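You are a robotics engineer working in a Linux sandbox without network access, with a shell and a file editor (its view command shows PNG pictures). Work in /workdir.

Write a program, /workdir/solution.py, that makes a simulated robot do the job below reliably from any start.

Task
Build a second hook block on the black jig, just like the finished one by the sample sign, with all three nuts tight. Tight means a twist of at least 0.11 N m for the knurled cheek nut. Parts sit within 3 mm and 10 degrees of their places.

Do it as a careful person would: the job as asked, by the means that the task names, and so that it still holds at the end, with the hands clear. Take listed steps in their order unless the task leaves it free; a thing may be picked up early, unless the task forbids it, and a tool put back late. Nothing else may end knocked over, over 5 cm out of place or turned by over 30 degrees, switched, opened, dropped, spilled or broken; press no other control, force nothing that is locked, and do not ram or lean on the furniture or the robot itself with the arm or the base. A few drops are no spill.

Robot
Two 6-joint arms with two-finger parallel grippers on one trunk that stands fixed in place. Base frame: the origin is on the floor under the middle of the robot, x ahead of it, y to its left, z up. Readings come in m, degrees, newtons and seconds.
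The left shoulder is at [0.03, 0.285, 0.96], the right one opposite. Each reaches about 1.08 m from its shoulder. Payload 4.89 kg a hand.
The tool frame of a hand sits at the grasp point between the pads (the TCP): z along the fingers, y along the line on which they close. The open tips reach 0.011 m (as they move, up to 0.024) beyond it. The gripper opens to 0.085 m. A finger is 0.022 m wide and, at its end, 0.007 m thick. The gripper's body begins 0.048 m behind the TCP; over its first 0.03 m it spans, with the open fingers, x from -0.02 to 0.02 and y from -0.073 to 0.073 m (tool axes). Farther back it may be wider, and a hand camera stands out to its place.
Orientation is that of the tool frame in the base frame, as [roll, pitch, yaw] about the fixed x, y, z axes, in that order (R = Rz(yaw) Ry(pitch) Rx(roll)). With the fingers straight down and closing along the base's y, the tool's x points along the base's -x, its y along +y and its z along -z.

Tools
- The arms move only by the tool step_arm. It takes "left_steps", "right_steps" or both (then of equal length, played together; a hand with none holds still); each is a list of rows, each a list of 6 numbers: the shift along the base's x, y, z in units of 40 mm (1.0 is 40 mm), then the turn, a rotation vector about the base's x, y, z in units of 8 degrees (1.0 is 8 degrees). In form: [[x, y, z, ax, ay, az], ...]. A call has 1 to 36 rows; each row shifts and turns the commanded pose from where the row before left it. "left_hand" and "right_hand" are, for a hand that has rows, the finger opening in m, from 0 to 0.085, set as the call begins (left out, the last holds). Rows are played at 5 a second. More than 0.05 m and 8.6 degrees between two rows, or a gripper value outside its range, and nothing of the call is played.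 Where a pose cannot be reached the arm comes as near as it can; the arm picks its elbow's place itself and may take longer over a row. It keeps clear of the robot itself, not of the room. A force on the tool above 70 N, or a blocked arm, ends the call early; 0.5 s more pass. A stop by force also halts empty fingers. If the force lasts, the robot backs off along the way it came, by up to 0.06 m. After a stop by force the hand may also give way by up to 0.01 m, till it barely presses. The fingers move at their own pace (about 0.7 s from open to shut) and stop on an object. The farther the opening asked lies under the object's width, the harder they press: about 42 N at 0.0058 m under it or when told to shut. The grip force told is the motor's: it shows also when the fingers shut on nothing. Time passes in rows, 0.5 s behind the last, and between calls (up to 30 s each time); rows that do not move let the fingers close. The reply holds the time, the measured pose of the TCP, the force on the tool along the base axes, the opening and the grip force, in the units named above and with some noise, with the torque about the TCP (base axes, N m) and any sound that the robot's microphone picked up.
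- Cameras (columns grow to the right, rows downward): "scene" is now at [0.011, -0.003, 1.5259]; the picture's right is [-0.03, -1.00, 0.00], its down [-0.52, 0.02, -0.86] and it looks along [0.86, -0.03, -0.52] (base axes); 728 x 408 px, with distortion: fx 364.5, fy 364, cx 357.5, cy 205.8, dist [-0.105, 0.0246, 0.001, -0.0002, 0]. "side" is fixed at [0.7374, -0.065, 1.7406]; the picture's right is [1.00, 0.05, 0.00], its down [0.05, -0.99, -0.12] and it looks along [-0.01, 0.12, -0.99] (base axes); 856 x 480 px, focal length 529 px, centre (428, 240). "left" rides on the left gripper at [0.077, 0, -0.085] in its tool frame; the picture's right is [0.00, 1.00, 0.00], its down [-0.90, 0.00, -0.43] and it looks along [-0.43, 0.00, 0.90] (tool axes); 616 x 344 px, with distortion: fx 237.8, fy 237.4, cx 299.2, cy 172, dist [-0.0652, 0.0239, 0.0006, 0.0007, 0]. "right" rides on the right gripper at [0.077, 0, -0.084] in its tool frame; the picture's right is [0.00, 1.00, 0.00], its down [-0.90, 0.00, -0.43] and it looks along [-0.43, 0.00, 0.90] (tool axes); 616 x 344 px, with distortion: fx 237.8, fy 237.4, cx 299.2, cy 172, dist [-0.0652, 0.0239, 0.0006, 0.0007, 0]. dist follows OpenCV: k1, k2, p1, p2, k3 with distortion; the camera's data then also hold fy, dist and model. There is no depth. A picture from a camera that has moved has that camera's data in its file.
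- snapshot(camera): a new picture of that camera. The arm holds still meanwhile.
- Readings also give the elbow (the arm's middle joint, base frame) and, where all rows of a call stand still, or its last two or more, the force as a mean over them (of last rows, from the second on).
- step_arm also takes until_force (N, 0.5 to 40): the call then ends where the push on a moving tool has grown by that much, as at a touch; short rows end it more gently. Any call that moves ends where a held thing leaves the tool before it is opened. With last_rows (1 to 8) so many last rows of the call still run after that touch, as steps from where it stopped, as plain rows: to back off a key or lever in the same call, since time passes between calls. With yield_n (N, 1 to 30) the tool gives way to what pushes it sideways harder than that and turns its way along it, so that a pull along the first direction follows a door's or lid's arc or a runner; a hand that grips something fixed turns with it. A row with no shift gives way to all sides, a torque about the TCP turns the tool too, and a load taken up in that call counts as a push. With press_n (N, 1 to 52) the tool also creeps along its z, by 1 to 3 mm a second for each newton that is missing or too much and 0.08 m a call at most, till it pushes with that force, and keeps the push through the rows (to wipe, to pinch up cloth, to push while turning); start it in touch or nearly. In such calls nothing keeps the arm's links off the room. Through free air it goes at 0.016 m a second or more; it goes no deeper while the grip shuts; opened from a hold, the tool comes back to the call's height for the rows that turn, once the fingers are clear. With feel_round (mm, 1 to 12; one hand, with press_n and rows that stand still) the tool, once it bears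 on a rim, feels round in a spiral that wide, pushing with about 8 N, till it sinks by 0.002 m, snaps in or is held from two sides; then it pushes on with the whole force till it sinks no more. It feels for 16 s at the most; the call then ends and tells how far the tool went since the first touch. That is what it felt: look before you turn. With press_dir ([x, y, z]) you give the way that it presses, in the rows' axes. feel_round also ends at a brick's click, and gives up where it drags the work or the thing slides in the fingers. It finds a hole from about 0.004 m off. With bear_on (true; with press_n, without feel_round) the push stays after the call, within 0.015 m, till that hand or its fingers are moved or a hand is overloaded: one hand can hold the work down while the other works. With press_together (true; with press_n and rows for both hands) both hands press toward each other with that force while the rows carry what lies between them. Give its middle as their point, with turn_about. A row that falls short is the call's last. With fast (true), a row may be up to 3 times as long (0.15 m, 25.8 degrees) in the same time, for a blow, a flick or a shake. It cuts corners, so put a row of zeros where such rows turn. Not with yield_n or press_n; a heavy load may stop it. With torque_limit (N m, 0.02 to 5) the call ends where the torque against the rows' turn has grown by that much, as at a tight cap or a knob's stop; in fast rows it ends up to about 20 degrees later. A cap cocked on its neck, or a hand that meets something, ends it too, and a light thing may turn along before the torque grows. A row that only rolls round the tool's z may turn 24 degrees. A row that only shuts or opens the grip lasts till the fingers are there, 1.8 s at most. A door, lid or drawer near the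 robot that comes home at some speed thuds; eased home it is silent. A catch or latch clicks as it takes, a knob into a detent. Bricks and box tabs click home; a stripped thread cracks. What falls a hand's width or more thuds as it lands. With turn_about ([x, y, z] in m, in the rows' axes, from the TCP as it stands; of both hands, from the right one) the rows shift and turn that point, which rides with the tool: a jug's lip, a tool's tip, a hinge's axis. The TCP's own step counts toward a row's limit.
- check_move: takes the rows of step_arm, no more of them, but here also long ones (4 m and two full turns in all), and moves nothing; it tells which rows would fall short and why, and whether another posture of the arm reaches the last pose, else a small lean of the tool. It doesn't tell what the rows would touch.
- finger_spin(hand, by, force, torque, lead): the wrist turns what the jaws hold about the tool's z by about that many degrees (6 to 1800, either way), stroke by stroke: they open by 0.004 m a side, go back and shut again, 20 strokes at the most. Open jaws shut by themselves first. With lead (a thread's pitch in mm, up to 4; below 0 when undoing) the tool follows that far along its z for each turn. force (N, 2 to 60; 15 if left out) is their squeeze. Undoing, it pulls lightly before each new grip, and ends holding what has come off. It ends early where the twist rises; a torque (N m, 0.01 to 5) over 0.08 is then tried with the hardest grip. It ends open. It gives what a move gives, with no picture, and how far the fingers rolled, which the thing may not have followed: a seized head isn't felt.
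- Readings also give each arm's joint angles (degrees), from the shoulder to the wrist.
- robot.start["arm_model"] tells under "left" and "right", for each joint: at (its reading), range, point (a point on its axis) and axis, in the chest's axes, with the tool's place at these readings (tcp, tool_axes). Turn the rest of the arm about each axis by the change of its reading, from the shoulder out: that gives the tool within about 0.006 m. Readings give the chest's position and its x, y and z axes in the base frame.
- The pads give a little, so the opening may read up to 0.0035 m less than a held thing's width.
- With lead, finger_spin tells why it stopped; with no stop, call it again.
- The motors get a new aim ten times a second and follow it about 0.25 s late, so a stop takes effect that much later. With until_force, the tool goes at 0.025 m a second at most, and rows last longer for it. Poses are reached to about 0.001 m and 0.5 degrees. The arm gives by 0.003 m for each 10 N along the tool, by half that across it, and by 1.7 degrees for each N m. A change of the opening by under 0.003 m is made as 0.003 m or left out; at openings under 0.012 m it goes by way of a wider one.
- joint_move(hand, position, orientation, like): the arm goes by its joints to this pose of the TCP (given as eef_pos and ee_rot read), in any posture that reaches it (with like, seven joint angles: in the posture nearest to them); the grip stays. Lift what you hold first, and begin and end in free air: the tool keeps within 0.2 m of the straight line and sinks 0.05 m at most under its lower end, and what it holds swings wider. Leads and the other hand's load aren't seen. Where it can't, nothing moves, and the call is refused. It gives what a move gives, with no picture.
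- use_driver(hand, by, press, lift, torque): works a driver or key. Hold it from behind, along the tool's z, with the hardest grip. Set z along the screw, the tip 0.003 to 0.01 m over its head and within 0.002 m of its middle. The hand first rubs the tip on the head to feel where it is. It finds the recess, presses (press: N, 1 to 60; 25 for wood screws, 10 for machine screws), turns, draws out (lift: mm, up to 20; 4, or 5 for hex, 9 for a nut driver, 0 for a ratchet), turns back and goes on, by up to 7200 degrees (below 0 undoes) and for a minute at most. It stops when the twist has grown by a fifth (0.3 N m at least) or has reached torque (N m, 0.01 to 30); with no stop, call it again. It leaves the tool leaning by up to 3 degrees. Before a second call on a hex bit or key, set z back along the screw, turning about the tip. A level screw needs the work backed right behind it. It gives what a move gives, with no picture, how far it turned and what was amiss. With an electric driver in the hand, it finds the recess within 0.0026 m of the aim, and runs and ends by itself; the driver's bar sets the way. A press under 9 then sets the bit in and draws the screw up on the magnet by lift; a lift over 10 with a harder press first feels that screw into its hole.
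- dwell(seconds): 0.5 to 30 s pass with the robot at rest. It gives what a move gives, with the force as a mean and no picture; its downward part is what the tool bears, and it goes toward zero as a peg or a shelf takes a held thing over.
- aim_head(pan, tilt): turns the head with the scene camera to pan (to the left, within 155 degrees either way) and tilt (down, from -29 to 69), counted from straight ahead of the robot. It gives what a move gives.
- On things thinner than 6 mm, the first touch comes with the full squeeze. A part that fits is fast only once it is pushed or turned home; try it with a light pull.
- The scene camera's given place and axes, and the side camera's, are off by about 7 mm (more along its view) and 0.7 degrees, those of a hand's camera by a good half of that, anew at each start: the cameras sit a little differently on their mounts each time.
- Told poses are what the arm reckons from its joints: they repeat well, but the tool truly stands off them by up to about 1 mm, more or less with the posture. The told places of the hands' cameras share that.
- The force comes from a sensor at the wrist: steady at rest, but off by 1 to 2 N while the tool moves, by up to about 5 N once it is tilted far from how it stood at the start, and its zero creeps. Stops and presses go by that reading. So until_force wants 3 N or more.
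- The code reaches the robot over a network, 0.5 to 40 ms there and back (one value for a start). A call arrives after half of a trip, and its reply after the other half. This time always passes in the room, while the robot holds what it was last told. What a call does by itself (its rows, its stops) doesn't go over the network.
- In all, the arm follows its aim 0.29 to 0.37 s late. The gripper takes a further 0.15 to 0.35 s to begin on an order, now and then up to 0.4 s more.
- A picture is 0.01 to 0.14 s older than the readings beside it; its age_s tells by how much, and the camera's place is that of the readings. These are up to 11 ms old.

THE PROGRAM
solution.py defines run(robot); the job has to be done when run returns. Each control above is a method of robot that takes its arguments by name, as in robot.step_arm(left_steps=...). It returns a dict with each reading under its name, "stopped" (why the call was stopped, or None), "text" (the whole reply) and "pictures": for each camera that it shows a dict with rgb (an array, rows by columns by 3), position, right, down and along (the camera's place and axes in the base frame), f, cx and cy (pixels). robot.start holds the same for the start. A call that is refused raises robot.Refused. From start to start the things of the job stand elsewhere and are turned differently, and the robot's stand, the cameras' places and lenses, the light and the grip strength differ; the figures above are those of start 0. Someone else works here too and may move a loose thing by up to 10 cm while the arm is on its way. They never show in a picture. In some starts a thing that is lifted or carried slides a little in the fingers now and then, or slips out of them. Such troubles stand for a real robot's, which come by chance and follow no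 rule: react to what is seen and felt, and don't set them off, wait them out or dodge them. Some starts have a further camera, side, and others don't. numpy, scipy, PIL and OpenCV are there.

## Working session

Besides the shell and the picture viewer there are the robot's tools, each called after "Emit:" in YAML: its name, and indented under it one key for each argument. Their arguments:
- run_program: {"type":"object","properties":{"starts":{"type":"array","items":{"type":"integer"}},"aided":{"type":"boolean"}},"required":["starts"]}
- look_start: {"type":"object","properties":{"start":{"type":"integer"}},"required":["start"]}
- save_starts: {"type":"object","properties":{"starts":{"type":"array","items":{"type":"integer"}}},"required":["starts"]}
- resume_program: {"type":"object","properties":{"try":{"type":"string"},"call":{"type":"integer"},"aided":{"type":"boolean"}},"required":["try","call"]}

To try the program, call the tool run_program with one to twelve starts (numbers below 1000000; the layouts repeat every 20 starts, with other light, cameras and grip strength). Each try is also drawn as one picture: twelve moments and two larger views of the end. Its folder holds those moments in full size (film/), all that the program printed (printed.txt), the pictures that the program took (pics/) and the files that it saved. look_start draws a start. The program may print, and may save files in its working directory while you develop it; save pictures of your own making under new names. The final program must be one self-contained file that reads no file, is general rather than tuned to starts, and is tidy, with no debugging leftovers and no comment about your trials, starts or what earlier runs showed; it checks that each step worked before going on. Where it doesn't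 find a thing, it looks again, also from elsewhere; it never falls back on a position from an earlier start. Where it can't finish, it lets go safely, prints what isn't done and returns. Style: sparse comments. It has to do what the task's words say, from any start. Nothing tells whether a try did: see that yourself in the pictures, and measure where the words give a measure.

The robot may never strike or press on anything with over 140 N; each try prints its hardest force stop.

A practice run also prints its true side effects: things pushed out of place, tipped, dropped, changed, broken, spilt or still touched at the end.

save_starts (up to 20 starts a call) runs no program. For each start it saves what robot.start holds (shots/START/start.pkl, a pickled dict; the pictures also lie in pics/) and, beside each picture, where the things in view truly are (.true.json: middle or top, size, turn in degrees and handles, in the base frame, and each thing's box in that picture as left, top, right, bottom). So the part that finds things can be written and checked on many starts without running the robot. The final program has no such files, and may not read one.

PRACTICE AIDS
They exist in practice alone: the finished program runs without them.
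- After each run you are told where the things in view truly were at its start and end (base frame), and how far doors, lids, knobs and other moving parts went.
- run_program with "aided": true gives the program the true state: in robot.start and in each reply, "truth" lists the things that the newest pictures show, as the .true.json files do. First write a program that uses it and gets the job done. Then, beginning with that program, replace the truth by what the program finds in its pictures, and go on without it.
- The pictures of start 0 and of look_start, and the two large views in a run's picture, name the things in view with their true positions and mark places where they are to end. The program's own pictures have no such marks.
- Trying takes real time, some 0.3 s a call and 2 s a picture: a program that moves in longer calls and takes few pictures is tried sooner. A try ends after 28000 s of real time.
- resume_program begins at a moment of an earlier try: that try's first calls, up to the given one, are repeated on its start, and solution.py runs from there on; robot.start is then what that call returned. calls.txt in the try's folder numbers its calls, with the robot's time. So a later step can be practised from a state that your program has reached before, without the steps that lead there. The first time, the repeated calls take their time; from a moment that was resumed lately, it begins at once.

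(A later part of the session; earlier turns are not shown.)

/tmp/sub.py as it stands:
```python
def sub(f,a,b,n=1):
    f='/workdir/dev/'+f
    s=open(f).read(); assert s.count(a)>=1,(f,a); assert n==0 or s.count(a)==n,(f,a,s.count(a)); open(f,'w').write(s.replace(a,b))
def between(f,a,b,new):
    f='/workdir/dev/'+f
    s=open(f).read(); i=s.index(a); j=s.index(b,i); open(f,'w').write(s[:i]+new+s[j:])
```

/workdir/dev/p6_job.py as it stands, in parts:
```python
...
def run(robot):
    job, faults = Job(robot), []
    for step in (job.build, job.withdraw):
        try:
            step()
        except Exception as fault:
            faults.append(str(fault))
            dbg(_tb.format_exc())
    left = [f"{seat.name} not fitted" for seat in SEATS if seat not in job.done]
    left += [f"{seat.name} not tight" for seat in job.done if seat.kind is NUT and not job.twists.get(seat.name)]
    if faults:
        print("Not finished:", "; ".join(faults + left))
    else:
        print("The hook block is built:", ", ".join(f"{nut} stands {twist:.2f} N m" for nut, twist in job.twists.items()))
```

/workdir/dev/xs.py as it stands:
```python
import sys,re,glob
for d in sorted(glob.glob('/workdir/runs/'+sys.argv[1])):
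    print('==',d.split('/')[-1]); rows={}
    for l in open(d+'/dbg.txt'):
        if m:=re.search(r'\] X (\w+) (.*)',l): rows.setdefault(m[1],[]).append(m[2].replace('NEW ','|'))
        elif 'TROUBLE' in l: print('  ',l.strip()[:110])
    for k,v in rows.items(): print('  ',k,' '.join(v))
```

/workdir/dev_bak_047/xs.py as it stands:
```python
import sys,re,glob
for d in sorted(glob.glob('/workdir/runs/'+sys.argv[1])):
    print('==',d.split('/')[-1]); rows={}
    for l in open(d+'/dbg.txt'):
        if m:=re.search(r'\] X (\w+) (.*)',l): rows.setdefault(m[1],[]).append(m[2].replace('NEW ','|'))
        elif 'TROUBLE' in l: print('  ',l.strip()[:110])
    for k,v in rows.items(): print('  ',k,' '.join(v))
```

Emit:
run_program:
  starts: [101,121,206,207,111,217]
  aided: true

```text
start 101: the program ran to its end; ended at 1920 s after 1095 calls; force stops 0; side effects: none; picture: runs/048_start101/film.png
truly, at the start (base frame, m): small cream sheave middle [0.802, 0.266, 0.772], turned 156.0 degrees; large teal sheave middle [0.942, 0.249, 0.772], turned -145.0 degrees; hook spacer middle [0.764, 0.067, 0.764], turned 101.0 degrees; red hook middle [0.768, 0.201, 0.764], turned 91.0 degrees; hook spacer middle [0.882, 0.147, 0.764], turned -32.0 degrees; front cheek middle [0.848, 0.024, 0.77], turned -82.0 degrees; knurled cheek nut middle [0.778, -0.071, 0.765], turned -93.0 degrees; knurled cheek nut middle [0.864, -0.112, 0.765], turned 128.0 degrees; knurled cheek nut middle [0.816, -0.309, 0.765], turned -43.0 degrees; cheek rest middle [0.849, 0.02, 0.764], turned -82.0 degrees; pinned back cheek middle [0.93, -0.016, 0.793], turned -90.0 degrees; iron assembly jig middle [0.93, -0.016, 0.769], turned -90.0 degrees
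truly, at the end (base frame, m): small cream sheave middle [0.93, 0.033, 0.788], turned 125.0 degrees; large teal sheave middle [0.931, -0.013, 0.788], turned -175.0 degrees; hook spacer middle [0.931, -0.067, 0.78], turned 79.0 degrees; red hook middle [0.93, -0.088, 0.788], turned -92.0 degrees; hook spacer middle [0.931, -0.067, 0.796], turned -63.0 degrees; front cheek middle [0.931, -0.015, 0.801], turned -90.0 degrees; knurled cheek nut middle [0.931, -0.067, 0.807], turned 45.0 degrees; knurled cheek nut middle [0.93, 0.033, 0.807], turned 14.0 degrees; knurled cheek nut middle [0.93, -0.013, 0.807], turned -153.0 degrees
truly, parts that move: zero button slides from 0 (shut) to 3 (open) mm: -0 at the start, -0 to -0 on the way, -0 at the end; tachometer spindle turns from 0 (shut) to 360 (open) degrees: -0 at the start, -0 to -0 on the way, -0 at the end; tachometer pointer turns from 0 (shut) to 270 (open) degrees: 0 at the start, 0 to 0 on the way, 0 at the end; kitchen scale tare button slides from 0 (shut) to 2 (open) mm: -0 at the start, -0 to -0 on the way, -0 at the end; smooth black clockwork motor winding square turns from 0 (shut) to -360 (open) degrees: 0 at the start, 0 to 0 on the way, 0 at the end
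The hook block is built: hook end nut stands 0.13 N m, wide end nut stands 0.13 N m, middle nut stands 0.13 N m
cpu 59.8

start 121: the program ran to its end; ended at 2254 s after 1232 calls; force stops 0; side effects: none; picture: runs/048_start121/film.png
truly, at the start (base frame, m): small cream sheave middle [0.802, 0.266, 0.772], turned 156.0 degrees; large teal sheave middle [0.942, 0.249, 0.772], turned -145.0 degrees; hook spacer middle [0.764, 0.067, 0.764], turned 101.0 degrees; red hook middle [0.768, 0.201, 0.764], turned 91.0 degrees; hook spacer middle [0.882, 0.147, 0.764], turned -32.0 degrees; front cheek middle [0.848, 0.024, 0.77], turned -82.0 degrees; knurled cheek nut middle [0.778, -0.071, 0.765], turned -93.0 degrees; knurled cheek nut middle [0.864, -0.112, 0.765], turned 128.0 degrees; knurled cheek nut middle [0.816, -0.309, 0.765], turned -43.0 degrees; finished hook block middle [0.905, -0.259, 0.779], turned -90.0 degrees
truly, at the end (base frame, m): small cream sheave middle [0.93, 0.033, 0.788], turned 125.0 degrees; large teal sheave middle [0.93, -0.013, 0.788], turned -176.0 degrees; hook spacer middle [0.93, -0.067, 0.78], turned 85.0 degrees; red hook middle [0.93, -0.089, 0.788], turned -91.0 degrees; hook spacer middle [0.93, -0.067, 0.796], turned -62.0 degrees; front cheek middle [0.93, -0.015, 0.801], turned -90.0 degrees; knurled cheek nut middle [0.93, -0.067, 0.807], turned 133.0 degrees; knurled cheek nut middle [0.931, 0.033, 0.808], turned 148.0 degrees; knurled cheek nut middle [0.93, -0.013, 0.808], turned -137.0 degrees
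truly, parts that move: zero button slides from 0 (shut) to 3 (open) mm: -0 at the start, -0 to -0 on the way, -0 at the end; tachometer spindle turns from 0 (shut) to 360 (open) degrees: -0 at the start, -0 to -0 on the way, -0 at the end; tachometer pointer turns from 0 (shut) to 270 (open) degrees: 0 at the start, 0 to 0 on the way, 0 at the end; kitchen scale tare button slides from 0 (shut) to 2 (open) mm: -0 at the start, -0 to -0 on the way, -0 at the end; smooth black clockwork motor winding square turns from 0 (shut) to -360 (open) degrees: 0 at the start, 0 to 0 on the way, 0 at the end; smooth black clockwork motor drive shaft turns from 0 (shut) to 360 (open) degrees: 0 at the start, 0 to 0 on the way, 0 at the end
Trying again: a part slipped from the fingers
Trying again: a part slipped from the fingers
Trying again: the middle nut did not catch the thread
The hook block is built: hook end nut stands 0.13 N m, wide end nut stands 0.13 N m, middle nut stands 0.12 N m
cpu 84.1

start 206: the program ran to its end; ended at 1756 s after 1073 calls; force stops 0; side effects: none; picture: runs/048_start206/film.png
truly, at the start (base frame, m): small cream sheave middle [0.877, 0.018, 0.772], turned -78.0 degrees; large teal sheave middle [0.9, 0.103, 0.772], turned -102.0 degrees; hook spacer middle [0.633, -0.228, 0.764], turned -106.0 degrees; red hook middle [0.775, 0.104, 0.764], turned 60.0 degrees; hook spacer middle [0.853, 0.149, 0.764], turned 142.0 degrees; front cheek middle [0.66, 0.017, 0.77], turned -124.0 degrees; knurled cheek nut middle [0.628, -0.1, 0.765], turned -114.0 degrees; knurled cheek nut middle [0.531, -0.16, 0.765], turned -141.0 degrees; knurled cheek nut middle [0.459, -0.146, 0.765], turned 5.0 degrees; kitchen scale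 tare button middle [0.562, -0.406, 0.779], slid to -0.0 (shut 0.0, open 0.002); finished hook block middle [0.528, -0.257, 0.779], turned -135.0 degrees; sample sign middle [0.58, -0.304, 0.773], turned -135.0 degrees; kitchen scale middle [0.661, -0.428, 0.769], turned -135.0 degrees; broken mainspring middle [0.674, -0.289, 0.764], turned -135.0 degrees; cheek rest middle [0.658, 0.014, 0.764], turned -124.0 degrees; zero button middle [0.782, -0.279, 0.783], slid to -0.0 (shut 0.0, open 0.003)
truly, at the end (base frame, m): small cream sheave middle [0.752, -0.07, 0.788], turned -62.0 degrees; large teal sheave middle [0.719, -0.102, 0.788], turned -89.0 degrees; hook spacer middle [0.68, -0.14, 0.78], turned -106.0 degrees; red hook middle [0.665, -0.155, 0.788], turned -135.0 degrees; hook spacer middle [0.68, -0.141, 0.796], turned -169.0 degrees; front cheek middle [0.718, -0.104, 0.801], turned -135.0 degrees; knurled cheek nut middle [0.751, -0.07, 0.807], turned 64.0 degrees; knurled cheek nut middle [0.719, -0.102, 0.807], turned 42.0 degrees; knurled cheek nut middle [0.68, -0.14, 0.807], turned 137.0 degrees; kitchen scale tare button middle [0.562, -0.406, 0.779], slid to -0.0 (shut 0.0, open 0.002); finished hook block middle [0.528, -0.257, 0.779], turned -135.0 degrees; sample sign middle [0.58, -0.304, 0.773], turned -135.0 degrees; kitchen scale middle [0.661, -0.428, 0.769], turned -135.0 degrees; broken mainspring middle [0.674, -0.289, 0.764], turned -135.0 degrees; zero button middle [0.782, -0.279, 0.783], slid to -0.0 (shut 0.0, open 0.003)
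truly, parts that move: kitchen scale tare button slides from 0 (shut) to 2 (open) mm: -0 at the start, -0 to -0 on the way, -0 at the end; zero button slides from 0 (shut) to 3 (open) mm: -0 at the start, -0 to -0 on the way, -0 at the end; tachometer spindle turns from 0 (shut) to 360 (open) degrees: -0 at the start, -0 to -0 on the way, -0 at the end; tachometer pointer turns from 0 (shut) to 270 (open) degrees: 0 at the start, 0 to 0 on the way, 0 at the end
Trying again: the teal sheave has slid in the fingers
Trying again: the nut has been moved
The hook block is built: hook end nut stands 0.13 N m, wide end nut stands 0.13 N m, middle nut stands 0.13 N m
cpu 87.0

start 207: the program ran to its end; ended at 1495 s after 815 calls; force stops 0; side effects: none; picture: runs/048_start207/film.png
truly, at the start (base frame, m): small cream sheave middle [0.87, 0.385, 0.772], turned 70.0 degrees; large teal sheave middle [0.847, 0.224, 0.772], turned 28.0 degrees; hook spacer middle [0.883, 0.325, 0.764], turned -146.0 degrees; red hook middle [0.734, 0.299, 0.764], turned 140.0 degrees; hook spacer middle [0.828, 0.308, 0.764], turned -156.0 degrees; front cheek middle [0.638, 0.234, 0.77], turned -131.0 degrees; knurled cheek nut middle [0.638, 0.152, 0.765], turned -165.0 degrees; knurled cheek nut middle [0.589, 0.078, 0.765], turned -81.0 degrees; knurled cheek nut middle [0.408, -0.031, 0.765], turned 170.0 degrees; finished hook block middle [0.528, -0.045, 0.779], turned -135.0 degrees; sample sign middle [0.58, -0.092, 0.773], turned -135.0 degrees; broken mainspring middle [0.674, -0.077, 0.764], turned -135.0 degrees; cheek rest middle [0.635, 0.231, 0.764], turned -131.0 degrees; kitchen scale tare button middle [0.561, -0.194, 0.779], slid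 to -0.0 (shut 0.0, open 0.002); pinned back cheek middle [0.717, 0.109, 0.793], turned -135.0 degrees; zero button middle [0.782, -0.067, 0.783], slid to -0.0 (shut 0.0, open 0.003)
truly, at the end (base frame, m): small cream sheave middle [0.752, 0.142, 0.788], turned 70.0 degrees; large teal sheave middle [0.719, 0.11, 0.788], turned 43.0 degrees; hook spacer middle [0.681, 0.072, 0.78], turned -147.0 degrees; red hook middle [0.666, 0.057, 0.788], turned -135.0 degrees; hook spacer middle [0.681, 0.071, 0.796], turned -124.0 degrees; front cheek middle [0.718, 0.108, 0.801], turned -135.0 degrees; knurled cheek nut middle [0.752, 0.142, 0.807], turned 68.0 degrees; knurled cheek nut middle [0.681, 0.072, 0.807], turned 29.0 degrees; knurled cheek nut middle [0.719, 0.11, 0.807], turned 65.0 degrees; kitchen scale tare button middle [0.561, -0.194, 0.779], slid to -0.0 (shut 0.0, open 0.002); cheek rest middle [0.636, 0.231, 0.764], turned -131.0 degrees; kitchen scale middle [0.661, -0.216, 0.769], turned -135.0 degrees; sample sign middle [0.58, -0.092, 0.773], turned -135.0 degrees; finished hook block middle [0.528, -0.045, 0.779], turned -135.0 degrees
truly, parts that move: kitchen scale tare button slides from 0 (shut) to 2 (open) mm: -0 at the start, -0 to -0 on the way, -0 at the end; zero button slides from 0 (shut) to 3 (open) mm: -0 at the start, -0 to -0 on the way, -0 at the end; tachometer spindle turns from 0 (shut) to 360 (open) degrees: -0 at the start, -0 to -0 on the way, -0 at the end; tachometer pointer turns from 0 (shut) to 270 (open) degrees: 0 at the start, 0 to 0 on the way, 0 at the end; smooth black clockwork motor winding square turns from 0 (shut) to -360 (open) degrees: 0 at the start, 0 to 0 on the way, 0 at the end; electric motor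 reversing lever turns from 0 (shut) to 28 (open) degrees: 0 at the start, 0 to 0 on the way, 0 at the end; smooth black motor brake lever turns from 0 (shut) to -22 (open) degrees: 0 at the start, 0 to 0 on the way, 0 at the end
The hook block is built: hook end nut stands 0.13 N m, wide end nut stands 0.13 N m, middle nut stands 0.13 N m
cpu 58.8

start 111: the program ran to its end; ended at 1750 s after 1036 calls; force stops 0; side effects: none; picture: runs/048_start111/film.png
truly, at the start (base frame, m): small cream sheave middle [0.636, 0.174, 0.772], turned 120.0 degrees; large teal sheave middle [0.781, 0.098, 0.772], turned 2.0 degrees; hook spacer middle [0.601, 0.04, 0.764], turned 40.0 degrees; red hook middle [0.746, 0.253, 0.764], turned -15.0 degrees; hook spacer middle [0.895, 0.229, 0.764], turned 80.0 degrees; front cheek middle [0.688, 0.135, 0.77], turned -130.0 degrees; knurled cheek nut middle [0.571, 0.076, 0.765], turned 142.0 degrees; knurled cheek nut middle [0.492, -0.009, 0.765], turned 48.0 degrees; knurled cheek nut middle [0.529, 0.097, 0.765], turned 137.0 degrees; finished hook block middle [0.492, -0.151, 0.779], turned -135.0 degrees; sample sign middle [0.544, -0.198, 0.773], turned -135.0 degrees; kitchen scale tare button middle [0.526, -0.3, 0.779], slid to -0.0 (shut 0.0, open 0.002); broken mainspring middle [0.639, -0.183, 0.764], turned -135.0 degrees; kitchen scale middle [0.626, -0.322, 0.769], turned -135.0 degrees; zero button middle [0.746, -0.174, 0.783], slid to -0.0 (shut 0.0, open 0.003); pinned back cheek middle [0.682, 0.003, 0.793], turned -135.0 degrees
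truly, at the end (base frame, m): small cream sheave middle [0.715, 0.037, 0.788], turned 121.0 degrees; large teal sheave middle [0.683, 0.004, 0.788], turned 32.0 degrees; hook spacer middle [0.646, -0.035, 0.78], turned 41.0 degrees; red hook middle [0.63, -0.049, 0.788], turned -135.0 degrees; hook spacer middle [0.645, -0.035, 0.796], turned 129.0 degrees; front cheek middle [0.682, 0.003, 0.801], turned -134.0 degrees; knurled cheek nut middle [0.715, 0.037, 0.807], turned -32.0 degrees; knurled cheek nut middle [0.645, -0.035, 0.807], turned -171.0 degrees; knurled cheek nut middle [0.683, 0.004, 0.807], turned -51.0 degrees; kitchen scale tare button middle [0.526, -0.3, 0.779], slid to -0.0 (shut 0.0, open 0.002); kitchen scale middle [0.626, -0.322, 0.769], turned -135.0 degrees; sample sign middle [0.544, -0.198, 0.773], turned -135.0 degrees; finished hook block middle [0.492, -0.151, 0.779], turned -135.0 degrees; broken mainspring middle [0.639, -0.183, 0.764], turned -135.0 degrees; cheek rest middle [0.686, 0.132, 0.764], turned -130.0 degrees; zero button middle [0.746, -0.174, 0.783], slid to -0.0 (shut 0.0, open 0.003)
truly, parts that move: kitchen scale tare button slides from 0 (shut) to 2 (open) mm: -0 at the start, -0 to -0 on the way, -0 at the end; zero button slides from 0 (shut) to 3 (open) mm: -0 at the start, -0 to -0 on the way, -0 at the end; tachometer spindle turns from 0 (shut) to 360 (open) degrees: -0 at the start, -0 to -0 on the way, -0 at the end; tachometer pointer turns from 0 (shut) to 270 (open) degrees: 0 at the start, 0 to 0 on the way, 0 at the end; electric motor reversing lever turns from 0 (shut) to 28 (open) degrees: 0 at the start, 0 to 0 on the way, 0 at the end
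The hook block is built: hook end nut stands 0.13 N m, wide end nut stands 0.11 N m, middle nut stands 0.12 N m
cpu 59.9

start 217: the program ran to its end; ended at 1553 s after 906 calls; force stops 0; side effects: none; picture: runs/048_start217/film.png
truly, at the start (base frame, m): small cream sheave middle [0.569, 0.021, 0.772], turned -21.0 degrees; large teal sheave middle [0.895, 0.315, 0.772], turned 110.0 degrees; hook spacer middle [0.713, 0.33, 0.764], turned 163.0 degrees; red hook middle [0.743, 0.216, 0.764], turned -98.0 degrees; hook spacer middle [0.765, 0.151, 0.764], turned -122.0 degrees; front cheek middle [0.6, 0.19, 0.77], turned -129.0 degrees; knurled cheek nut middle [0.53, 0.101, 0.765], turned -154.0 degrees; knurled cheek nut middle [0.504, 0.061, 0.765], turned -141.0 degrees; knurled cheek nut middle [0.428, 0.029, 0.765], turned -82.0 degrees; kitchen scale tare button middle [0.526, -0.229, 0.779], slid to -0.0 (shut 0.0, open 0.002); sample sign middle [0.544, -0.127, 0.773], turned -135.0 degrees; finished hook block middle [0.492, -0.081, 0.779], turned -135.0 degrees; broken mainspring middle [0.639, -0.113, 0.764], turned -135.0 degrees; kitchen scale middle [0.626, -0.251, 0.769], turned -135.0 degrees; zero button middle [0.746, -0.103, 0.783], slid to -0.0 (shut 0.0, open 0.003); hand tachometer middle [0.763, -0.092, 0.772], turned 33.0 degrees
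truly, at the end (base frame, m): small cream sheave middle [0.717, 0.107, 0.788], turned 9.0 degrees; large teal sheave middle [0.684, 0.075, 0.788], turned 110.0 degrees; hook spacer middle [0.646, 0.037, 0.78], turned 162.0 degrees; red hook middle [0.631, 0.022, 0.788], turned -135.0 degrees; hook spacer middle [0.646, 0.037, 0.796], turned -90.0 degrees; front cheek middle [0.683, 0.074, 0.801], turned -135.0 degrees; knurled cheek nut middle [0.717, 0.107, 0.808], turned -136.0 degrees; knurled cheek nut middle [0.646, 0.037, 0.807], turned 72.0 degrees; knurled cheek nut middle [0.684, 0.075, 0.808], turned -63.0 degrees; kitchen scale tare button middle [0.526, -0.229, 0.779], slid to -0.0 (shut 0.0, open 0.002); kitchen scale middle [0.626, -0.251, 0.769], turned -135.0 degrees; cheek rest middle [0.598, 0.187, 0.764], turned -129.0 degrees; sample sign middle [0.544, -0.127, 0.773], turned -135.0 degrees; finished hook block middle [0.492, -0.081, 0.779], turned -135.0 degrees; broken mainspring middle [0.639, -0.113, 0.764], turned -135.0 degrees
truly, parts that move: kitchen scale tare button slides from 0 (shut) to 2 (open) mm: -0 at the start, -0 to -0 on the way, -0 at the end; zero button slides from 0 (shut) to 3 (open) mm: -0 at the start, -0 to -0 on the way, -0 at the end; tachometer spindle turns from 0 (shut) to 360 (open) degrees: -0 at the start, -0 to -0 on the way, -0 at the end; tachometer pointer turns from 0 (shut) to 270 (open) degrees: 0 at the start, 0 to 0 on the way, 0 at the end; smooth black clockwork motor winding square turns from 0 (shut) to -360 (open) degrees: 0 at the start, 0 to 0 on the way, 0 at the end; electric motor reversing lever turns from 0 (shut) to 28 (open) degrees: 0 at the start, 0 to 0 on the way, 0 at the end
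Trying again: the cream sheave is not where it was seen
The hook block is built: hook end nut stands 0.13 N m, wide end nut stands 0.13 N m, middle nut stands 0.13 N m
cpu 79.7
```

```bash
cd /workdir; python3 dev/xs.py '048*' | cut -c1-240
```

```text
== 048_start101
   hook |r15 T4.43>0/03 S39.30>124/02 g0.0 C>158/02 C>184/02 |r15 g0.0 S38.90>184/02 g0.1 C>208/02 C>223/02 |r15 Pro0.13>222/02 |r15 UNDO 39N 8+@223 11+@222 13+@222 16+@222
   wide |l20 T5.09>0/02 S39.40>122/02 g0.2 |l20 g-0.0 S38.60>125/02 g-0.0 |l20 Pro0.13>124/02 |l20 UNDO 39N 8+@126 11+@126 13+@126 16+@126
   midd |r20 T4.86>0/02 S39.40>125/02 g0.0 |r20 g-0.1 S38.80>127/02 g-0.1 |r20 Pro0.13>125/02 |r20 UNDO 39N 8+@126 11+@126 13+@126 16+@126
== 048_start111
   hook |l0 T4.33>0/03 S25.50>121/02 g0.2 C>155/02 C>183/02 |l0 g0.2 S24.90>183/02 g0.3 C>208/02 C>221/02 |l0 Pro0.13>221/02 |l0 UNDO 22N 8+@220 11+@220 13+@220 16-@219
   wide |l0 T5.31>0/02 S25.30>118/02 g0.6 C>152/02 |l0 g0.4 S25.10>152/02 g0.2 C>175/02 |l0 Pro0.11>174/02 |l0 UNDO 22N 8+@174 11+@174 13+@174 16-@173
   midd |l0 T5.31>0/02 S25.10>122/02 g0.3 C>155/02 |l0 g0.2 S24.90>156/02 g0.4 C>189/02 |l0 Pro0.12>188/02 |l0 UNDO 25N 8+@189 11+@188 13+@189 16+@188
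== 048_start121
   [185] !!! TROUBLE a part slipped from the fingers [777.9, -70.9, 842.4] 10.9
   [663] !!! TROUBLE a part slipped from the fingers [859.7, -205.0, 848.9] 11.5
   [763] !!! TROUBLE the middle nut did not catch the thread [764.8, 68.2, 848.5] 28.5
   hook |r15 T4.63>0/03 S36.50>49/00 g-0.3 C>80/00 C>104/00 |r15 g-0.1 S28.10>105/00 g-0.4 C>126/00 C>140/00 |r15 Pro0.13>139/00 |r15 UNDO 36N 8+@139 11+@139 13+@138 16+@138
   wide |l20 T5.28>0/00 S36.60>1/00 g0.5 |l20 g0.6 S28.50>1/00 g0.5 C>1/00 |l20 Pro0.13>0/00 |l20 UNDO 36N 8+@-2 11+@-6 13+@-9 16-@-21
   midd |r20 T-0.54>0/00 |r20 T5.16>0/00 S36.40>0/00 g0.5 |r20 g0.5 S36.50>0/00 g0.5 |r20 Pro0.12>0/00 |r20 UNDO 29N 8+@-2 11+@-5 13+@-7 16-@-19
== 048_start206
   [84] !!! TROUBLE the teal sheave has slid in the fingers [772.2, -88.0, 846.2] 49.5
   [222] !!! TROUBLE the nut has been moved [458.6, -145.8, 788.4] 33.5
   hook |r0 T4.79>0/03 S26.20>127/02 g0.7 C>161/02 C>191/02 |r0 g0.4 S25.40>191/02 g0.6 C>216/02 C>230/02 |r0 Pro0.13>229/02 |r0 UNDO 26N 8+@229 11+@229 13+@229 16+@229
   wide |l0 T5.24>0/02 S26.30>123/02 g0.6 C>153/02 |l0 g0.3 S22.80>153/02 g0.4 C>183/02 |l0 Pro0.13>181/02 |l0 UNDO 26N 8+@182 11+@182 13+@182 16-@180
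   midd |r0 T5.59>0/02 S26.10>125/02 g0.5 C>159/02 |r0 g0.5 S25.20>159/02 g0.5 C>193/02 |r0 Pro0.13>191/02 |r0 UNDO 26N 8+@193 11+@193 13+@193 16+@192
== 048_start207
   hook |l0 T4.60>0/03 S39.00>124/02 g0.1 C>159/02 C>192/02 |l0 g0.2 S38.90>192/02 g0.2 C>224/02 C>251/02 |l0 Pro0.13>250/02 |l0 UNDO 39N 8+@251 11+@251 13+@250 16+@250
   wide |l0 T5.40>0/02 S39.10>127/02 g0.1 |l0 g0.3 S38.60>131/02 g0.3 |l0 Pro0.13>130/02 |l0 UNDO 39N 8+@131 11+@131 13+@131 16+@131
   midd |l0 T5.34>0/02 S39.30>126/02 g0.4 |l0 g0.4 S39.00>130/02 g0.4 |l0 Pro0.13>128/02 |l0 UNDO 38N 8+@128 11+@126 13+@123 16+@120
== 048_start217
   [52] !!! TROUBLE the cream sheave is not where it was seen [629.7, 56.1, 848.8] 44.4
   hook |l0 T4.68>0/03 S30.10>46/00 g0.0 C>78/00 C>108/00 |l0 g-0.3 S29.70>107/00 g-0.3 C>121/00 C>148/00 |l0 Pro0.13>147/00 |l0 UNDO 30N 8+@147 11+@147 13+@147 16+@147
   wide |l0 T5.46>0/00 S30.10>0/00 g0.6 C>0/00 |l0 g0.7 S30.00>0/00 g0.8 C>0/00 |l0 Pro0.13>-1/00 |l0 UNDO 29N 8+@-2 11+@-4 13+@-7 16-@-18
   midd |l0 T5.54>0/00 S30.40>0/00 g0.7 C>0/00 |l0 g0.7 S30.10>0/00 g0.8 C>0/00 |l0 Pro0.13>-3/00 |l0 UNDO 29N 8+@-3 11+@-5 13+@-8 16-@-19
```

```bash
cd /workdir; ls -ld --time-style=full-iso runs/048* runs/047* | cut -c30-; python3 - <<'E'
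import sys; sys.path.insert(0,'/tmp')
from sub import *
sub('p6_job.py','''        print("The hook block is built:", ", ".join(f"{nut} stands {twist:.2f} N m" for nut, twist in job.twists.items()))''',
'''        proofs = [f"{nut} stands {twist:.2f} N m" for nut, twist in job.twists.items()]
        print("The hook block is built:", ", ".join(proofs))''')
E
python3 dev/final.py; grep -n "def match_scores" -A24 solution.py; sed -n 1,330p solution.py | tail -275
```

```text
 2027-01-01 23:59:23.745442331 +0000 runs/047_start101
 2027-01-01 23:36:34.705384587 +0000 runs/047_start111
 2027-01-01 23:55:47.569433213 +0000 runs/047_start121
 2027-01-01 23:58:10.497439241 +0000 runs/047_start204
 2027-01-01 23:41:09.289396168 +0000 runs/047_start206
 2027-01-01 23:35:20.577381460 +0000 runs/047_start207
 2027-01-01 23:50:56.617420941 +0000 runs/047_start213
 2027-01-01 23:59:21.865442252 +0000 runs/047_start236
 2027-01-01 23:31:33.165371869 +0000 runs/047_start262
 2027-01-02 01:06:25.949611981 +0000 runs/048_start101
 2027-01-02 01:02:35.345602254 +0000 runs/048_start111
 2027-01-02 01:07:06.073613673 +0000 runs/048_start121
 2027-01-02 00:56:28.277586772 +0000 runs/048_start206
 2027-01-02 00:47:35.297564292 +0000 runs/048_start207
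 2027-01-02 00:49:43.773569711 +0000 runs/048_start217
unused in match_scores {'score'}
1682 lines
380:def match_scores(view, model, centre, span, yaws, pitch):
381-    """How well the model's level edges match at each yaw and each place within span of centre."""
382-    size = int(extent(model) / pitch) + 2
383-    cells = int(span / pitch)
384-    grid = level_grid(centre, cells + size, pitch)
385-    scores = np.zeros((len(yaws), 2 * cells + 1, 2 * cells + 1), np.float32)
386-    for height in np.unique(model.lines[:, 2]):
387-        pixels = view.project(grid + height * UP)
388-        flat = sample(view.contrast, pixels)
389-        dx, dy = (cv2.Sobel(flat, -1, *order) / 8 for order in ((1, 0), (0, 1)))
390-        level = sample(view.clear, pixels) / ((dx * dx + dy * dy).sum(2) + 7.0 ** 2)
391-        field = np.dstack([(dx * dx - dy * dy).sum(2) * level, 2 * (dx * dy).sum(2) * level])
392-        lines = model.lines[model.lines[:, 2] == height]
393-        for score, yaw in zip(scores, yaws):
394-            spots = np.round(lines[:, :3] @ turned(yaw).T / pitch).astype(int) + size
395-            double = 2 * np.radians(bearing(lines[:, 3:5].T) + yaw + 90)
396-            stamp = np.zeros((2 * size + 1, 2 * size + 1, 2), np.float32)
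397-            np.add.at(stamp, (spots[:, 1], spots[:, 0]), np.column_stack([np.cos(double), np.sin(double)]))
398-            score += cv2.matchTemplate(field, stamp, cv2.TM_CCORR) / len(model.lines)
399-    return scores
400-
401-
402-def matches(view, model, centre, span, yaws=(0.0,), pitch=1.0, count=1):
403-    """The best poses within span of centre, with their scores."""
404-    scores, grid = match_scores(view, model, centre, span, yaws, pitch), level_grid(centre, int(span / pitch), pitch)


# ---------------------------------------------------------------- shapes

# A row of lines is an edge point, its direction (the solid lies to its left) and the depth
# of the wall under it. A row of drums is an upright cylinder: x, y, radius, foot, top.
Shape = namedtuple("Shape", "lines drums")

HOOK_PIN, MIDDLE_PIN, WIDE_PIN = 52.0, -2.0, -48.0
PINS = (HOOK_PIN, MIDDLE_PIN, WIDE_PIN)
JIG_HEIGHT = 16.0  # from the bench to the back cheek's face, where the jig's pose is taken
PIN_TIP, STACK, PLATE, REST_HEIGHT = 36.0, 24.0, 2.0, 9.0
BOWL = 36.0  # from the hook's eye to the middle of its bowl
NUT_HEIGHT, PITCH = 10.0, 0.8


def arc(x, y, z, radius, start=0.0, end=360.0, wall=0.0, gap=1.5):
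    count = max(8, int(np.radians(abs(end - start)) * radius / gap))
    a = np.radians(start + (np.arange(count) + 0.5) / count * (end - start))
    way, one = np.sign(end - start), np.ones(count)
    return np.column_stack([x + radius * np.cos(a), y + radius * np.sin(a), z * one,
                            -way * np.sin(a), way * np.cos(a), 0 * one, wall * one])


def line(start, end, wall=0.0, gap=2.5):
    start, run = np.array(start, float), np.subtract(end, start)
    count = max(3, int(np.linalg.norm(run) / gap))
    points = start + (np.arange(count)[:, None] + 0.5) / count * run
    return np.column_stack([points, np.tile([*(run / np.linalg.norm(run)), wall], (count, 1))])


def shape(lines, drums=()):
    return Shape(np.vstack(lines), np.array(drums, float).reshape(-1, 5))


def joined(*shapes):
    return shape([s.lines for s in shapes], np.vstack([s.drums for s in shapes]))


def shifted(model, along, up):
    return shape([model.lines + (along, 0, up, 0, 0, 0, 0)], model.drums + (along, 0, 0, up, up))


def extent(model):
    return np.hypot(*model.lines[:, :2].T).max()


def cheek_lines(z):
    lines = [arc(WIDE_PIN, 0, z, 18.9, 88, 272), arc(HOOK_PIN, 0, z, 14.9, -88, 88),
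             line((-47, -18.9, z), (52, -14.9, z)), line((52, 14.9, z), (-47, 18.9, z))]
    return lines + [arc(x, y, z, 2.0) for x in (-25, 19, 32) for y in (-9, 9)]


def sheave(radius):
    return shape([arc(0, 0, 24, 4.4, gap=1), arc(0, 0, 24, 7.8), arc(0, 0, 15.3, radius)],
                 [(0, 0, 8, 15.3, 24), (0, 0, radius, 8.7, 15.3)])


def wheel(bore, *drums):
    """A round part about its middle, made of drums that are given by radius and half height."""
    rims = [arc(0, 0, half, radius, wall=2 * half) for radius, half in drums]
    return shape(rims + [arc(0, 0, drums[0][1], bore)], [(0, 0, radius, -half, half) for radius, half in drums])


SPACER_SHAPE = shape([arc(0, 0, 8, 4.4, gap=1), arc(0, 0, 8, 7.7, wall=7.5)], [(0, 0, 7.7, 0, 8)])
NUT_SHAPE = shape([arc(0, 0, 10, 2.7, gap=0.6), arc(0, 0, 10, 9.5, wall=9)], [(0, 0, 9.5, 0, 10)])
BOWL_SHAPE = shape([arc(BOWL, 0, 8, 14.9, -160, 88, 8), line((37, 10.3, 8), (42.9, 4, 8), 8, 1.5),
                    arc(BOWL, 0, 8, 7.9, 30, -175, 8)])
HOOK_SHAPE = shape([arc(0, 0, 8, 4.4, gap=1), arc(0, 0, 8, 9, 30, 330, 8), BOWL_SHAPE.lines,
                    line((9, -4, 8), (21, -4, 8), 8, 1.5), line((23, 4, 8), (9, 4, 8), 8, 1.5)])
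CHEEK_SHAPE = shape(cheek_lines(PLATE) + [arc(x, 0, PLATE, 2.8) for x in PINS])
SAMPLE_SHAPE = shape(cheek_lines(28) + [arc(x, 0, 38, 9.5) for x in PINS])
THREADS = shape([np.zeros((0, 7))], [(x, 0, 2.5, STACK + PLATE, PIN_TIP - 0.6) for x in PINS])
BACK_CHEEK = joined(shape(cheek_lines(0), [(x, 0, 4, 0, 21) for x in PINS]), THREADS)
CLOSED_BLOCK = joined(shape(cheek_lines(STACK + PLATE)), THREADS)
PEGS = ((-71, 0), (71, 0), (-48, 22.7), (-48, -22.7), (44, 19.1), (44, -19.1))
BASE = shape([arc(x, y, 1.8, 2.8) for x, y in PEGS]
             + [line((-76, -32, -3), (76, -32, -3), 13), line((80, -28, -3), (80, 28, -3), 13),
                line((76, 32, -3), (-76, 32, -3), 13), line((-80, 28, -3), (-80, -28, -3), 13)])
JIG = joined(BASE, BACK_CHEEK)

# width: where the fingers take it. grip: the finger tips' height over its underside.
# blocks: the room it takes (middle along its axis, half length, half width, radius added, height).
# face: points of its own colour. tint: bounds on log(red / green) and log(blue / green) there.
# handle: the grip's place along its axis.
Kind = namedtuple("Kind", "name shape is_round width grip blocks face tint handle", defaults=[0.0])

TEAL = Kind("teal sheave", sheave(25), True, 50, 2.5, [(0, 0, 0, 25, 16), (0, 0, 0, 8, 24)],
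            arc(0, 0, 15.3, 19), ((-4, -0.5), (-0.1, 0.5)))
CREAM = Kind("cream sheave", sheave(15), True, 30, 2.5, [(0, 0, 0, 15, 16), (0, 0, 0, 8, 24)],
             arc(0, 0, 15.3, 12), ((-0.1, -0.5), (0.28, 0.05)))
SPACER = Kind("spacer", SPACER_SHAPE, True, 16, 1.0, [(0, 0, 0, 8, 8)],
              arc(0, 0, 8, 6), ((-0.15, -0.33), (0.2, 0.2)))
HOOK = Kind("hook", HOOK_SHAPE, False, 18, 1.0, [(12, 12, 0, 9, 8), (BOWL, 0, 0, 15, 8)],
            arc(BOWL, 0, 8, 11.4, -160, 40), ((0.4, -1), (4, 0.6)))
CHEEK = Kind("front cheek", CHEEK_SHAPE, False, 35, -4.5, [(0, 49, 0, 19, PLATE)],
             line((-40, 0, PLATE), (40, 0, PLATE)), ((-0.05, 0.02), (0.8, 1)), -3.0)
NUT = Kind("nut", NUT_SHAPE, True, 20, 1.0, [(0, 0, 0, 10, 10)],
           arc(0, 0, 10, 6.2), ((-0.05, -1.6), (0.45, -0.25)))
SAMPLE = Kind("sample", SAMPLE_SHAPE, False, 35, 0,
              [(0, 49, 0, 19, 40), (MIDDLE_PIN, 0, 0, 25, 18), (HOOK_PIN + BOWL, 0, 0, 15, 18)],
              line((-35, 0, 28), (-15, 0, 28)), CHEEK.tint)
SMALL_PARTS = TEAL, HOOK, CREAM, SPACER, NUT

# How a round part may lie after a fall: its shape about its middle, its axis' tilt, its middle's height.
Lie = namedtuple("Lie", "shape tilt height")
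LIES = {TEAL.name: [Lie(wheel(4.4, (8, 12), (25, 3.3)), 90, 25)],
        CREAM.name: [Lie(wheel(4.4, (8, 12), (15, 3.3)), *way) for way in ((51, 13.8), (90, 15))],
        SPACER.name: [Lie(wheel(4.4, (7.8, 4)), 90, 8)], NUT.name: [Lie(wheel(2.7, (9.6, 5)), 90, 10)]}

JIG_BLOCKS = [(0, 80, 32, 0, -3)] + [(x, 0, 0, 4, PIN_TIP) for x in PINS]
REST_BLOCKS = [(-40, 5, 22, 0, 0), (46, 5, 22, 0, 0), (3, 43, 5, 0, -5.5)]

# The build: what goes where along the jig, and at which height over the back cheek.
Seat = namedtuple("Seat", "name kind along height")
SEATS = [Seat("cream sheave", CREAM, WIDE_PIN, 0), Seat("teal sheave", TEAL, MIDDLE_PIN, 0),
         Seat("lower spacer", SPACER, HOOK_PIN, 0), Seat("hook", HOOK, HOOK_PIN, 8),
         Seat("upper spacer", SPACER, HOOK_PIN, 16), Seat("front cheek", CHEEK, 0, STACK),
         Seat("hook end nut", NUT, HOOK_PIN, STACK + PLATE),
         Seat("wide end nut", NUT, WIDE_PIN, STACK + PLATE),
         Seat("middle nut", NUT, MIDDLE_PIN, STACK + PLATE)]
HOOK_SEAT, CHEEK_SEAT, NUT_SEATS = SEATS[3], SEATS[5], SEATS[6:]


def fallen_cheek(tilt, handle):
    """The cheek as it looks with that pitch and roll, to be taken at handle."""
    axes, lines = attitude(np.r_[0, 0, 0, 0, tilt]), CHEEK_SHAPE.lines
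    points, ways = lines[:, :3] @ axes.T, lines[:, 3:6] @ axes.T
    points[:, 2] = np.round(points[:, 2])
    width = np.interp(handle, (-45, 54), (37.8, 29.8))
    return CHEEK._replace(shape=shape([np.column_stack([points, ways, lines[:, 6]])]), handle=handle,
                          width=width * axes[1, 1], grip=CHEEK.grip + handle * axes[2, 0] - width / 2 * abs(axes[2, 1]))


# ---------------------------------------------------------------- seeing

OPPONENT = np.array([[0.58, 0.58, 0.58], [1.1, -1.1, 0.0], [0.6, 0.6, -1.2]], np.float32)
Fit = namedtuple("Fit", "pose support")


def finger_reach(width):
    """How far the finger tips stand beyond the TCP."""
    return np.interp(width, (16, 28, 34, 50, 70, 85), (24.3, 23.9, 23.4, 21.1, 16.4, 11.0))


def sample(image, pixels, how=cv2.INTER_LINEAR):
    pixels = np.asarray(pixels, np.float32)
    return cv2.remap(image, pixels[..., 0], pixels[..., 1], how)


class View:
    """A picture, with its camera's place corrected by mount (shift and turn in camera axes)."""

    def __init__(self, picture, mount=np.zeros(6)):
        self.rgb = picture["rgb"].astype(np.float32)
        self.contrast = cv2.GaussianBlur(self.rgb, (0, 0), 0.6) @ OPPONENT.T
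        self.focal = np.array([picture["f"], picture.get("fy", picture["f"])])
        self.centre = np.array([picture["cx"], picture["cy"]])
        self.lens = picture.get("dist", np.zeros(5))
        axes = np.column_stack([picture["right"], picture["down"], picture["along"]])
        self.told = 1000 * np.array(picture["position"]), Rotation.from_matrix(axes).as_matrix()
        self.clear = np.zeros(self.rgb.shape[:2], np.float32)
        self.clear[3:-3, 3:-3] = 1
        self.remount(mount)

    def remount(self, mount):
        self.mount, (place, axes) = mount, self.told
        self.eye = place + axes @ mount[:3]
        self.axes = axes @ Rotation.from_rotvec(np.radians(mount[3:])).as_matrix()

    def project(self, points):
        local = (points - self.eye) @ self.axes
        flat = np.clip(local[..., :2] / np.maximum(local[..., 2:], 1.0), -3, 3)
        x, y = flat[..., 0], flat[..., 1]
        k1, k2, p1, p2, k3 = self.lens
        r = x * x + y * y
        skew = np.stack([2 * p1 * x * y + p2 * (r + 2 * x * x),
                         2 * p2 * x * y + p1 * (r + 2 * y * y)], -1)
        return (flat * (1 + r * (k1 + r * (k2 + r * k3)))[..., None] + skew) * self.focal + self.centre

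    def mask_gripper(self, tcp, axes, width):
        tip, half = finger_reach(width), width / 2
        pad = [(11, half, tip), (11, half + 8, tip), (11, half, tip - 40), (11, half + 15, tip - 36)]
        links = [(14, half, tip - 36), (19, half + 22, tip - 36), (20, 78, -48), (20, 0, -52)]
        for side in (-1, 1):
            for corners in (pad, links):
                self.mask(tcp + [(s * x, side * y, z) for x, y, z in corners for s in (-1, 1)] @ axes.T)

    def mask(self, points):
        hull = cv2.convexHull(np.round(self.project(points)).astype(np.int32))
        cv2.fillConvexPoly(self.clear, hull, 0)
        cv2.polylines(self.clear, [hull], True, 0, 3)

    def sees(self, points):
        return sample(self.clear, self.project(points)[None])[0] > 0.99

    def shows(self, kind, pose):
        """Whether the picture has the kind's colour where its face would be."""
        points = placed(kind.face, pose)
        points = points[self.sees(points)]
        if not len(points):
            return False
        red, green, blue = np.log(np.median(sample(self.rgb, self.project(points)[None])[0], 0) + 8)
        tint = np.array([red - green, blue - green])
        return bool((tint > kind.tint[0]).all() and (tint < kind.tint[1]).all())

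    def ahead(self, height):
        """The middle of the part of a level at that height which the camera sees best."""
        return np.r_[self.eye[:2] + 50 * heading(bearing(self.axes[:, 2]))[:2], height]


def visible_edges(view, model, pose, screens=()):
    """Points, directions and weights of the model's edges in sight, in its own axes."""
    eye = (view.eye - pose[:3]) @ attitude(pose)
    lines = [model.lines]
    for x, y, radius, foot, top in model.drums:
        if top - foot > radius:
            aside = radius * heading(bearing((x - eye[0], y - eye[1])) + 90)
            lines += [line((x, y, foot + 1) + s * aside, (x, y, top - 0.5) + s * aside, gap=1.2)
                      for s in (-1, 1)]
    lines = np.vstack(lines)
    sight = eye - lines[:, :3]
    facing = sight[:, 0] * lines[:, 4] - sight[:, 1] * lines[:, 3] > 0.15 * sight[:, 2]
    feet = lines[facing & (lines[:, 6] > 0)]
    points = np.vstack([lines[:, :3], feet[:, :3] - feet[:, 6:] * UP])
    ways = np.vstack([lines[:, 3:6], feet[:, 3:6]])
    weights = np.r_[np.ones(len(lines)), np.full(len(feet), 0.4)]

    seen = view.sees(placed(points, pose))
    slope = (eye - points)[:, :2] / (eye - points)[:, 2:]
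    for x, y, radius, foot, top in [*model.drums, *screens]:
        offset = points[:, :2] - (x, y)
        rise = -(offset * slope).sum(1) / np.maximum((slope ** 2).sum(1), 1e-9)
        rise = np.minimum(np.maximum(rise, np.maximum(foot - points[:, 2], 0)), top - points[:, 2])
        miss = np.linalg.norm(offset + slope * rise[:, None], axis=1)
        seen &= (points[:, 2] > top - 0.3) | (miss > radius - 0.3)
    return points[seen], ways[seen], weights[seen]


def find_edges(view, model, pose, reach, screens=()):
    """Looks up to reach pixels across each edge of the model for the edge in the picture."""
    points, ways, weights = visible_edges(view, model, pose, screens)
    if not len(points):
        return points, np.zeros((0, 2)), np.zeros((0, 2)), weights, weights
    pixels = view.project(placed(points, pose))
    along = view.project(placed(points + 0.1 * ways, pose)) - pixels
    across = along[:, ::-1] * (-1, 1) / np.maximum(np.linalg.norm(along, axis=1), 1e-9)[:, None]
    steps = np.arange(-reach - 1, reach + 1.01, 0.25)
    profile = sample(view.contrast, pixels[:, None] + steps[:, None] * across[:, None], cv2.INTER_CUBIC)
    change = np.linalg.norm(profile[:, 5:] - profile[:, :-5], axis=2)
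    steps = (steps[5:] + steps[:-5])[1:-1] / 2
    before, at, after = change[:, :-2], change[:, 1:-1], change[:, 2:]
    merit = at * ((at >= before) & (at > after)) * np.exp(-0.5 * (steps / reach) ** 2)
    best = np.arange(len(points)), merit.argmax(1)
    bend = np.minimum(before[best] - 2 * at[best] + after[best], -1e-6)
    shift = steps[best[1]] + np.clip(0.125 * (before[best] - after[best]) / bend, -0.25, 0.25)
    strength = (merit[best] > 0) * at[best] ** 2 / (at[best] ** 2 + 12.0 ** 2)
    return points, pixels + shift[:, None] * across, across, weights, strength


def misfit(view, pose, edges):
    points, pixels, across = edges[:3]
    return ((view.project(placed(points, pose)) - pixels) * across).sum(1)


def weighted_misfit(views, pose, edges):
    return np.concatenate([misfit(view, pose, e) * e[3] * e[4] for view, e in zip(views, edges)])


def fit(views, model, pose, free=(0, 1), reaches=(3, 2, 1.25), screens=()):
    """Moves the model onto the pictures' edges; support is the share of its edges found."""
    pose, free = np.array(pose, float), list(free)
    for reach in reaches:
        edges = [find_edges(view, model, pose, reach, screens) for view in views]
        if sum(len(e[0]) for e in edges) < 15:
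```

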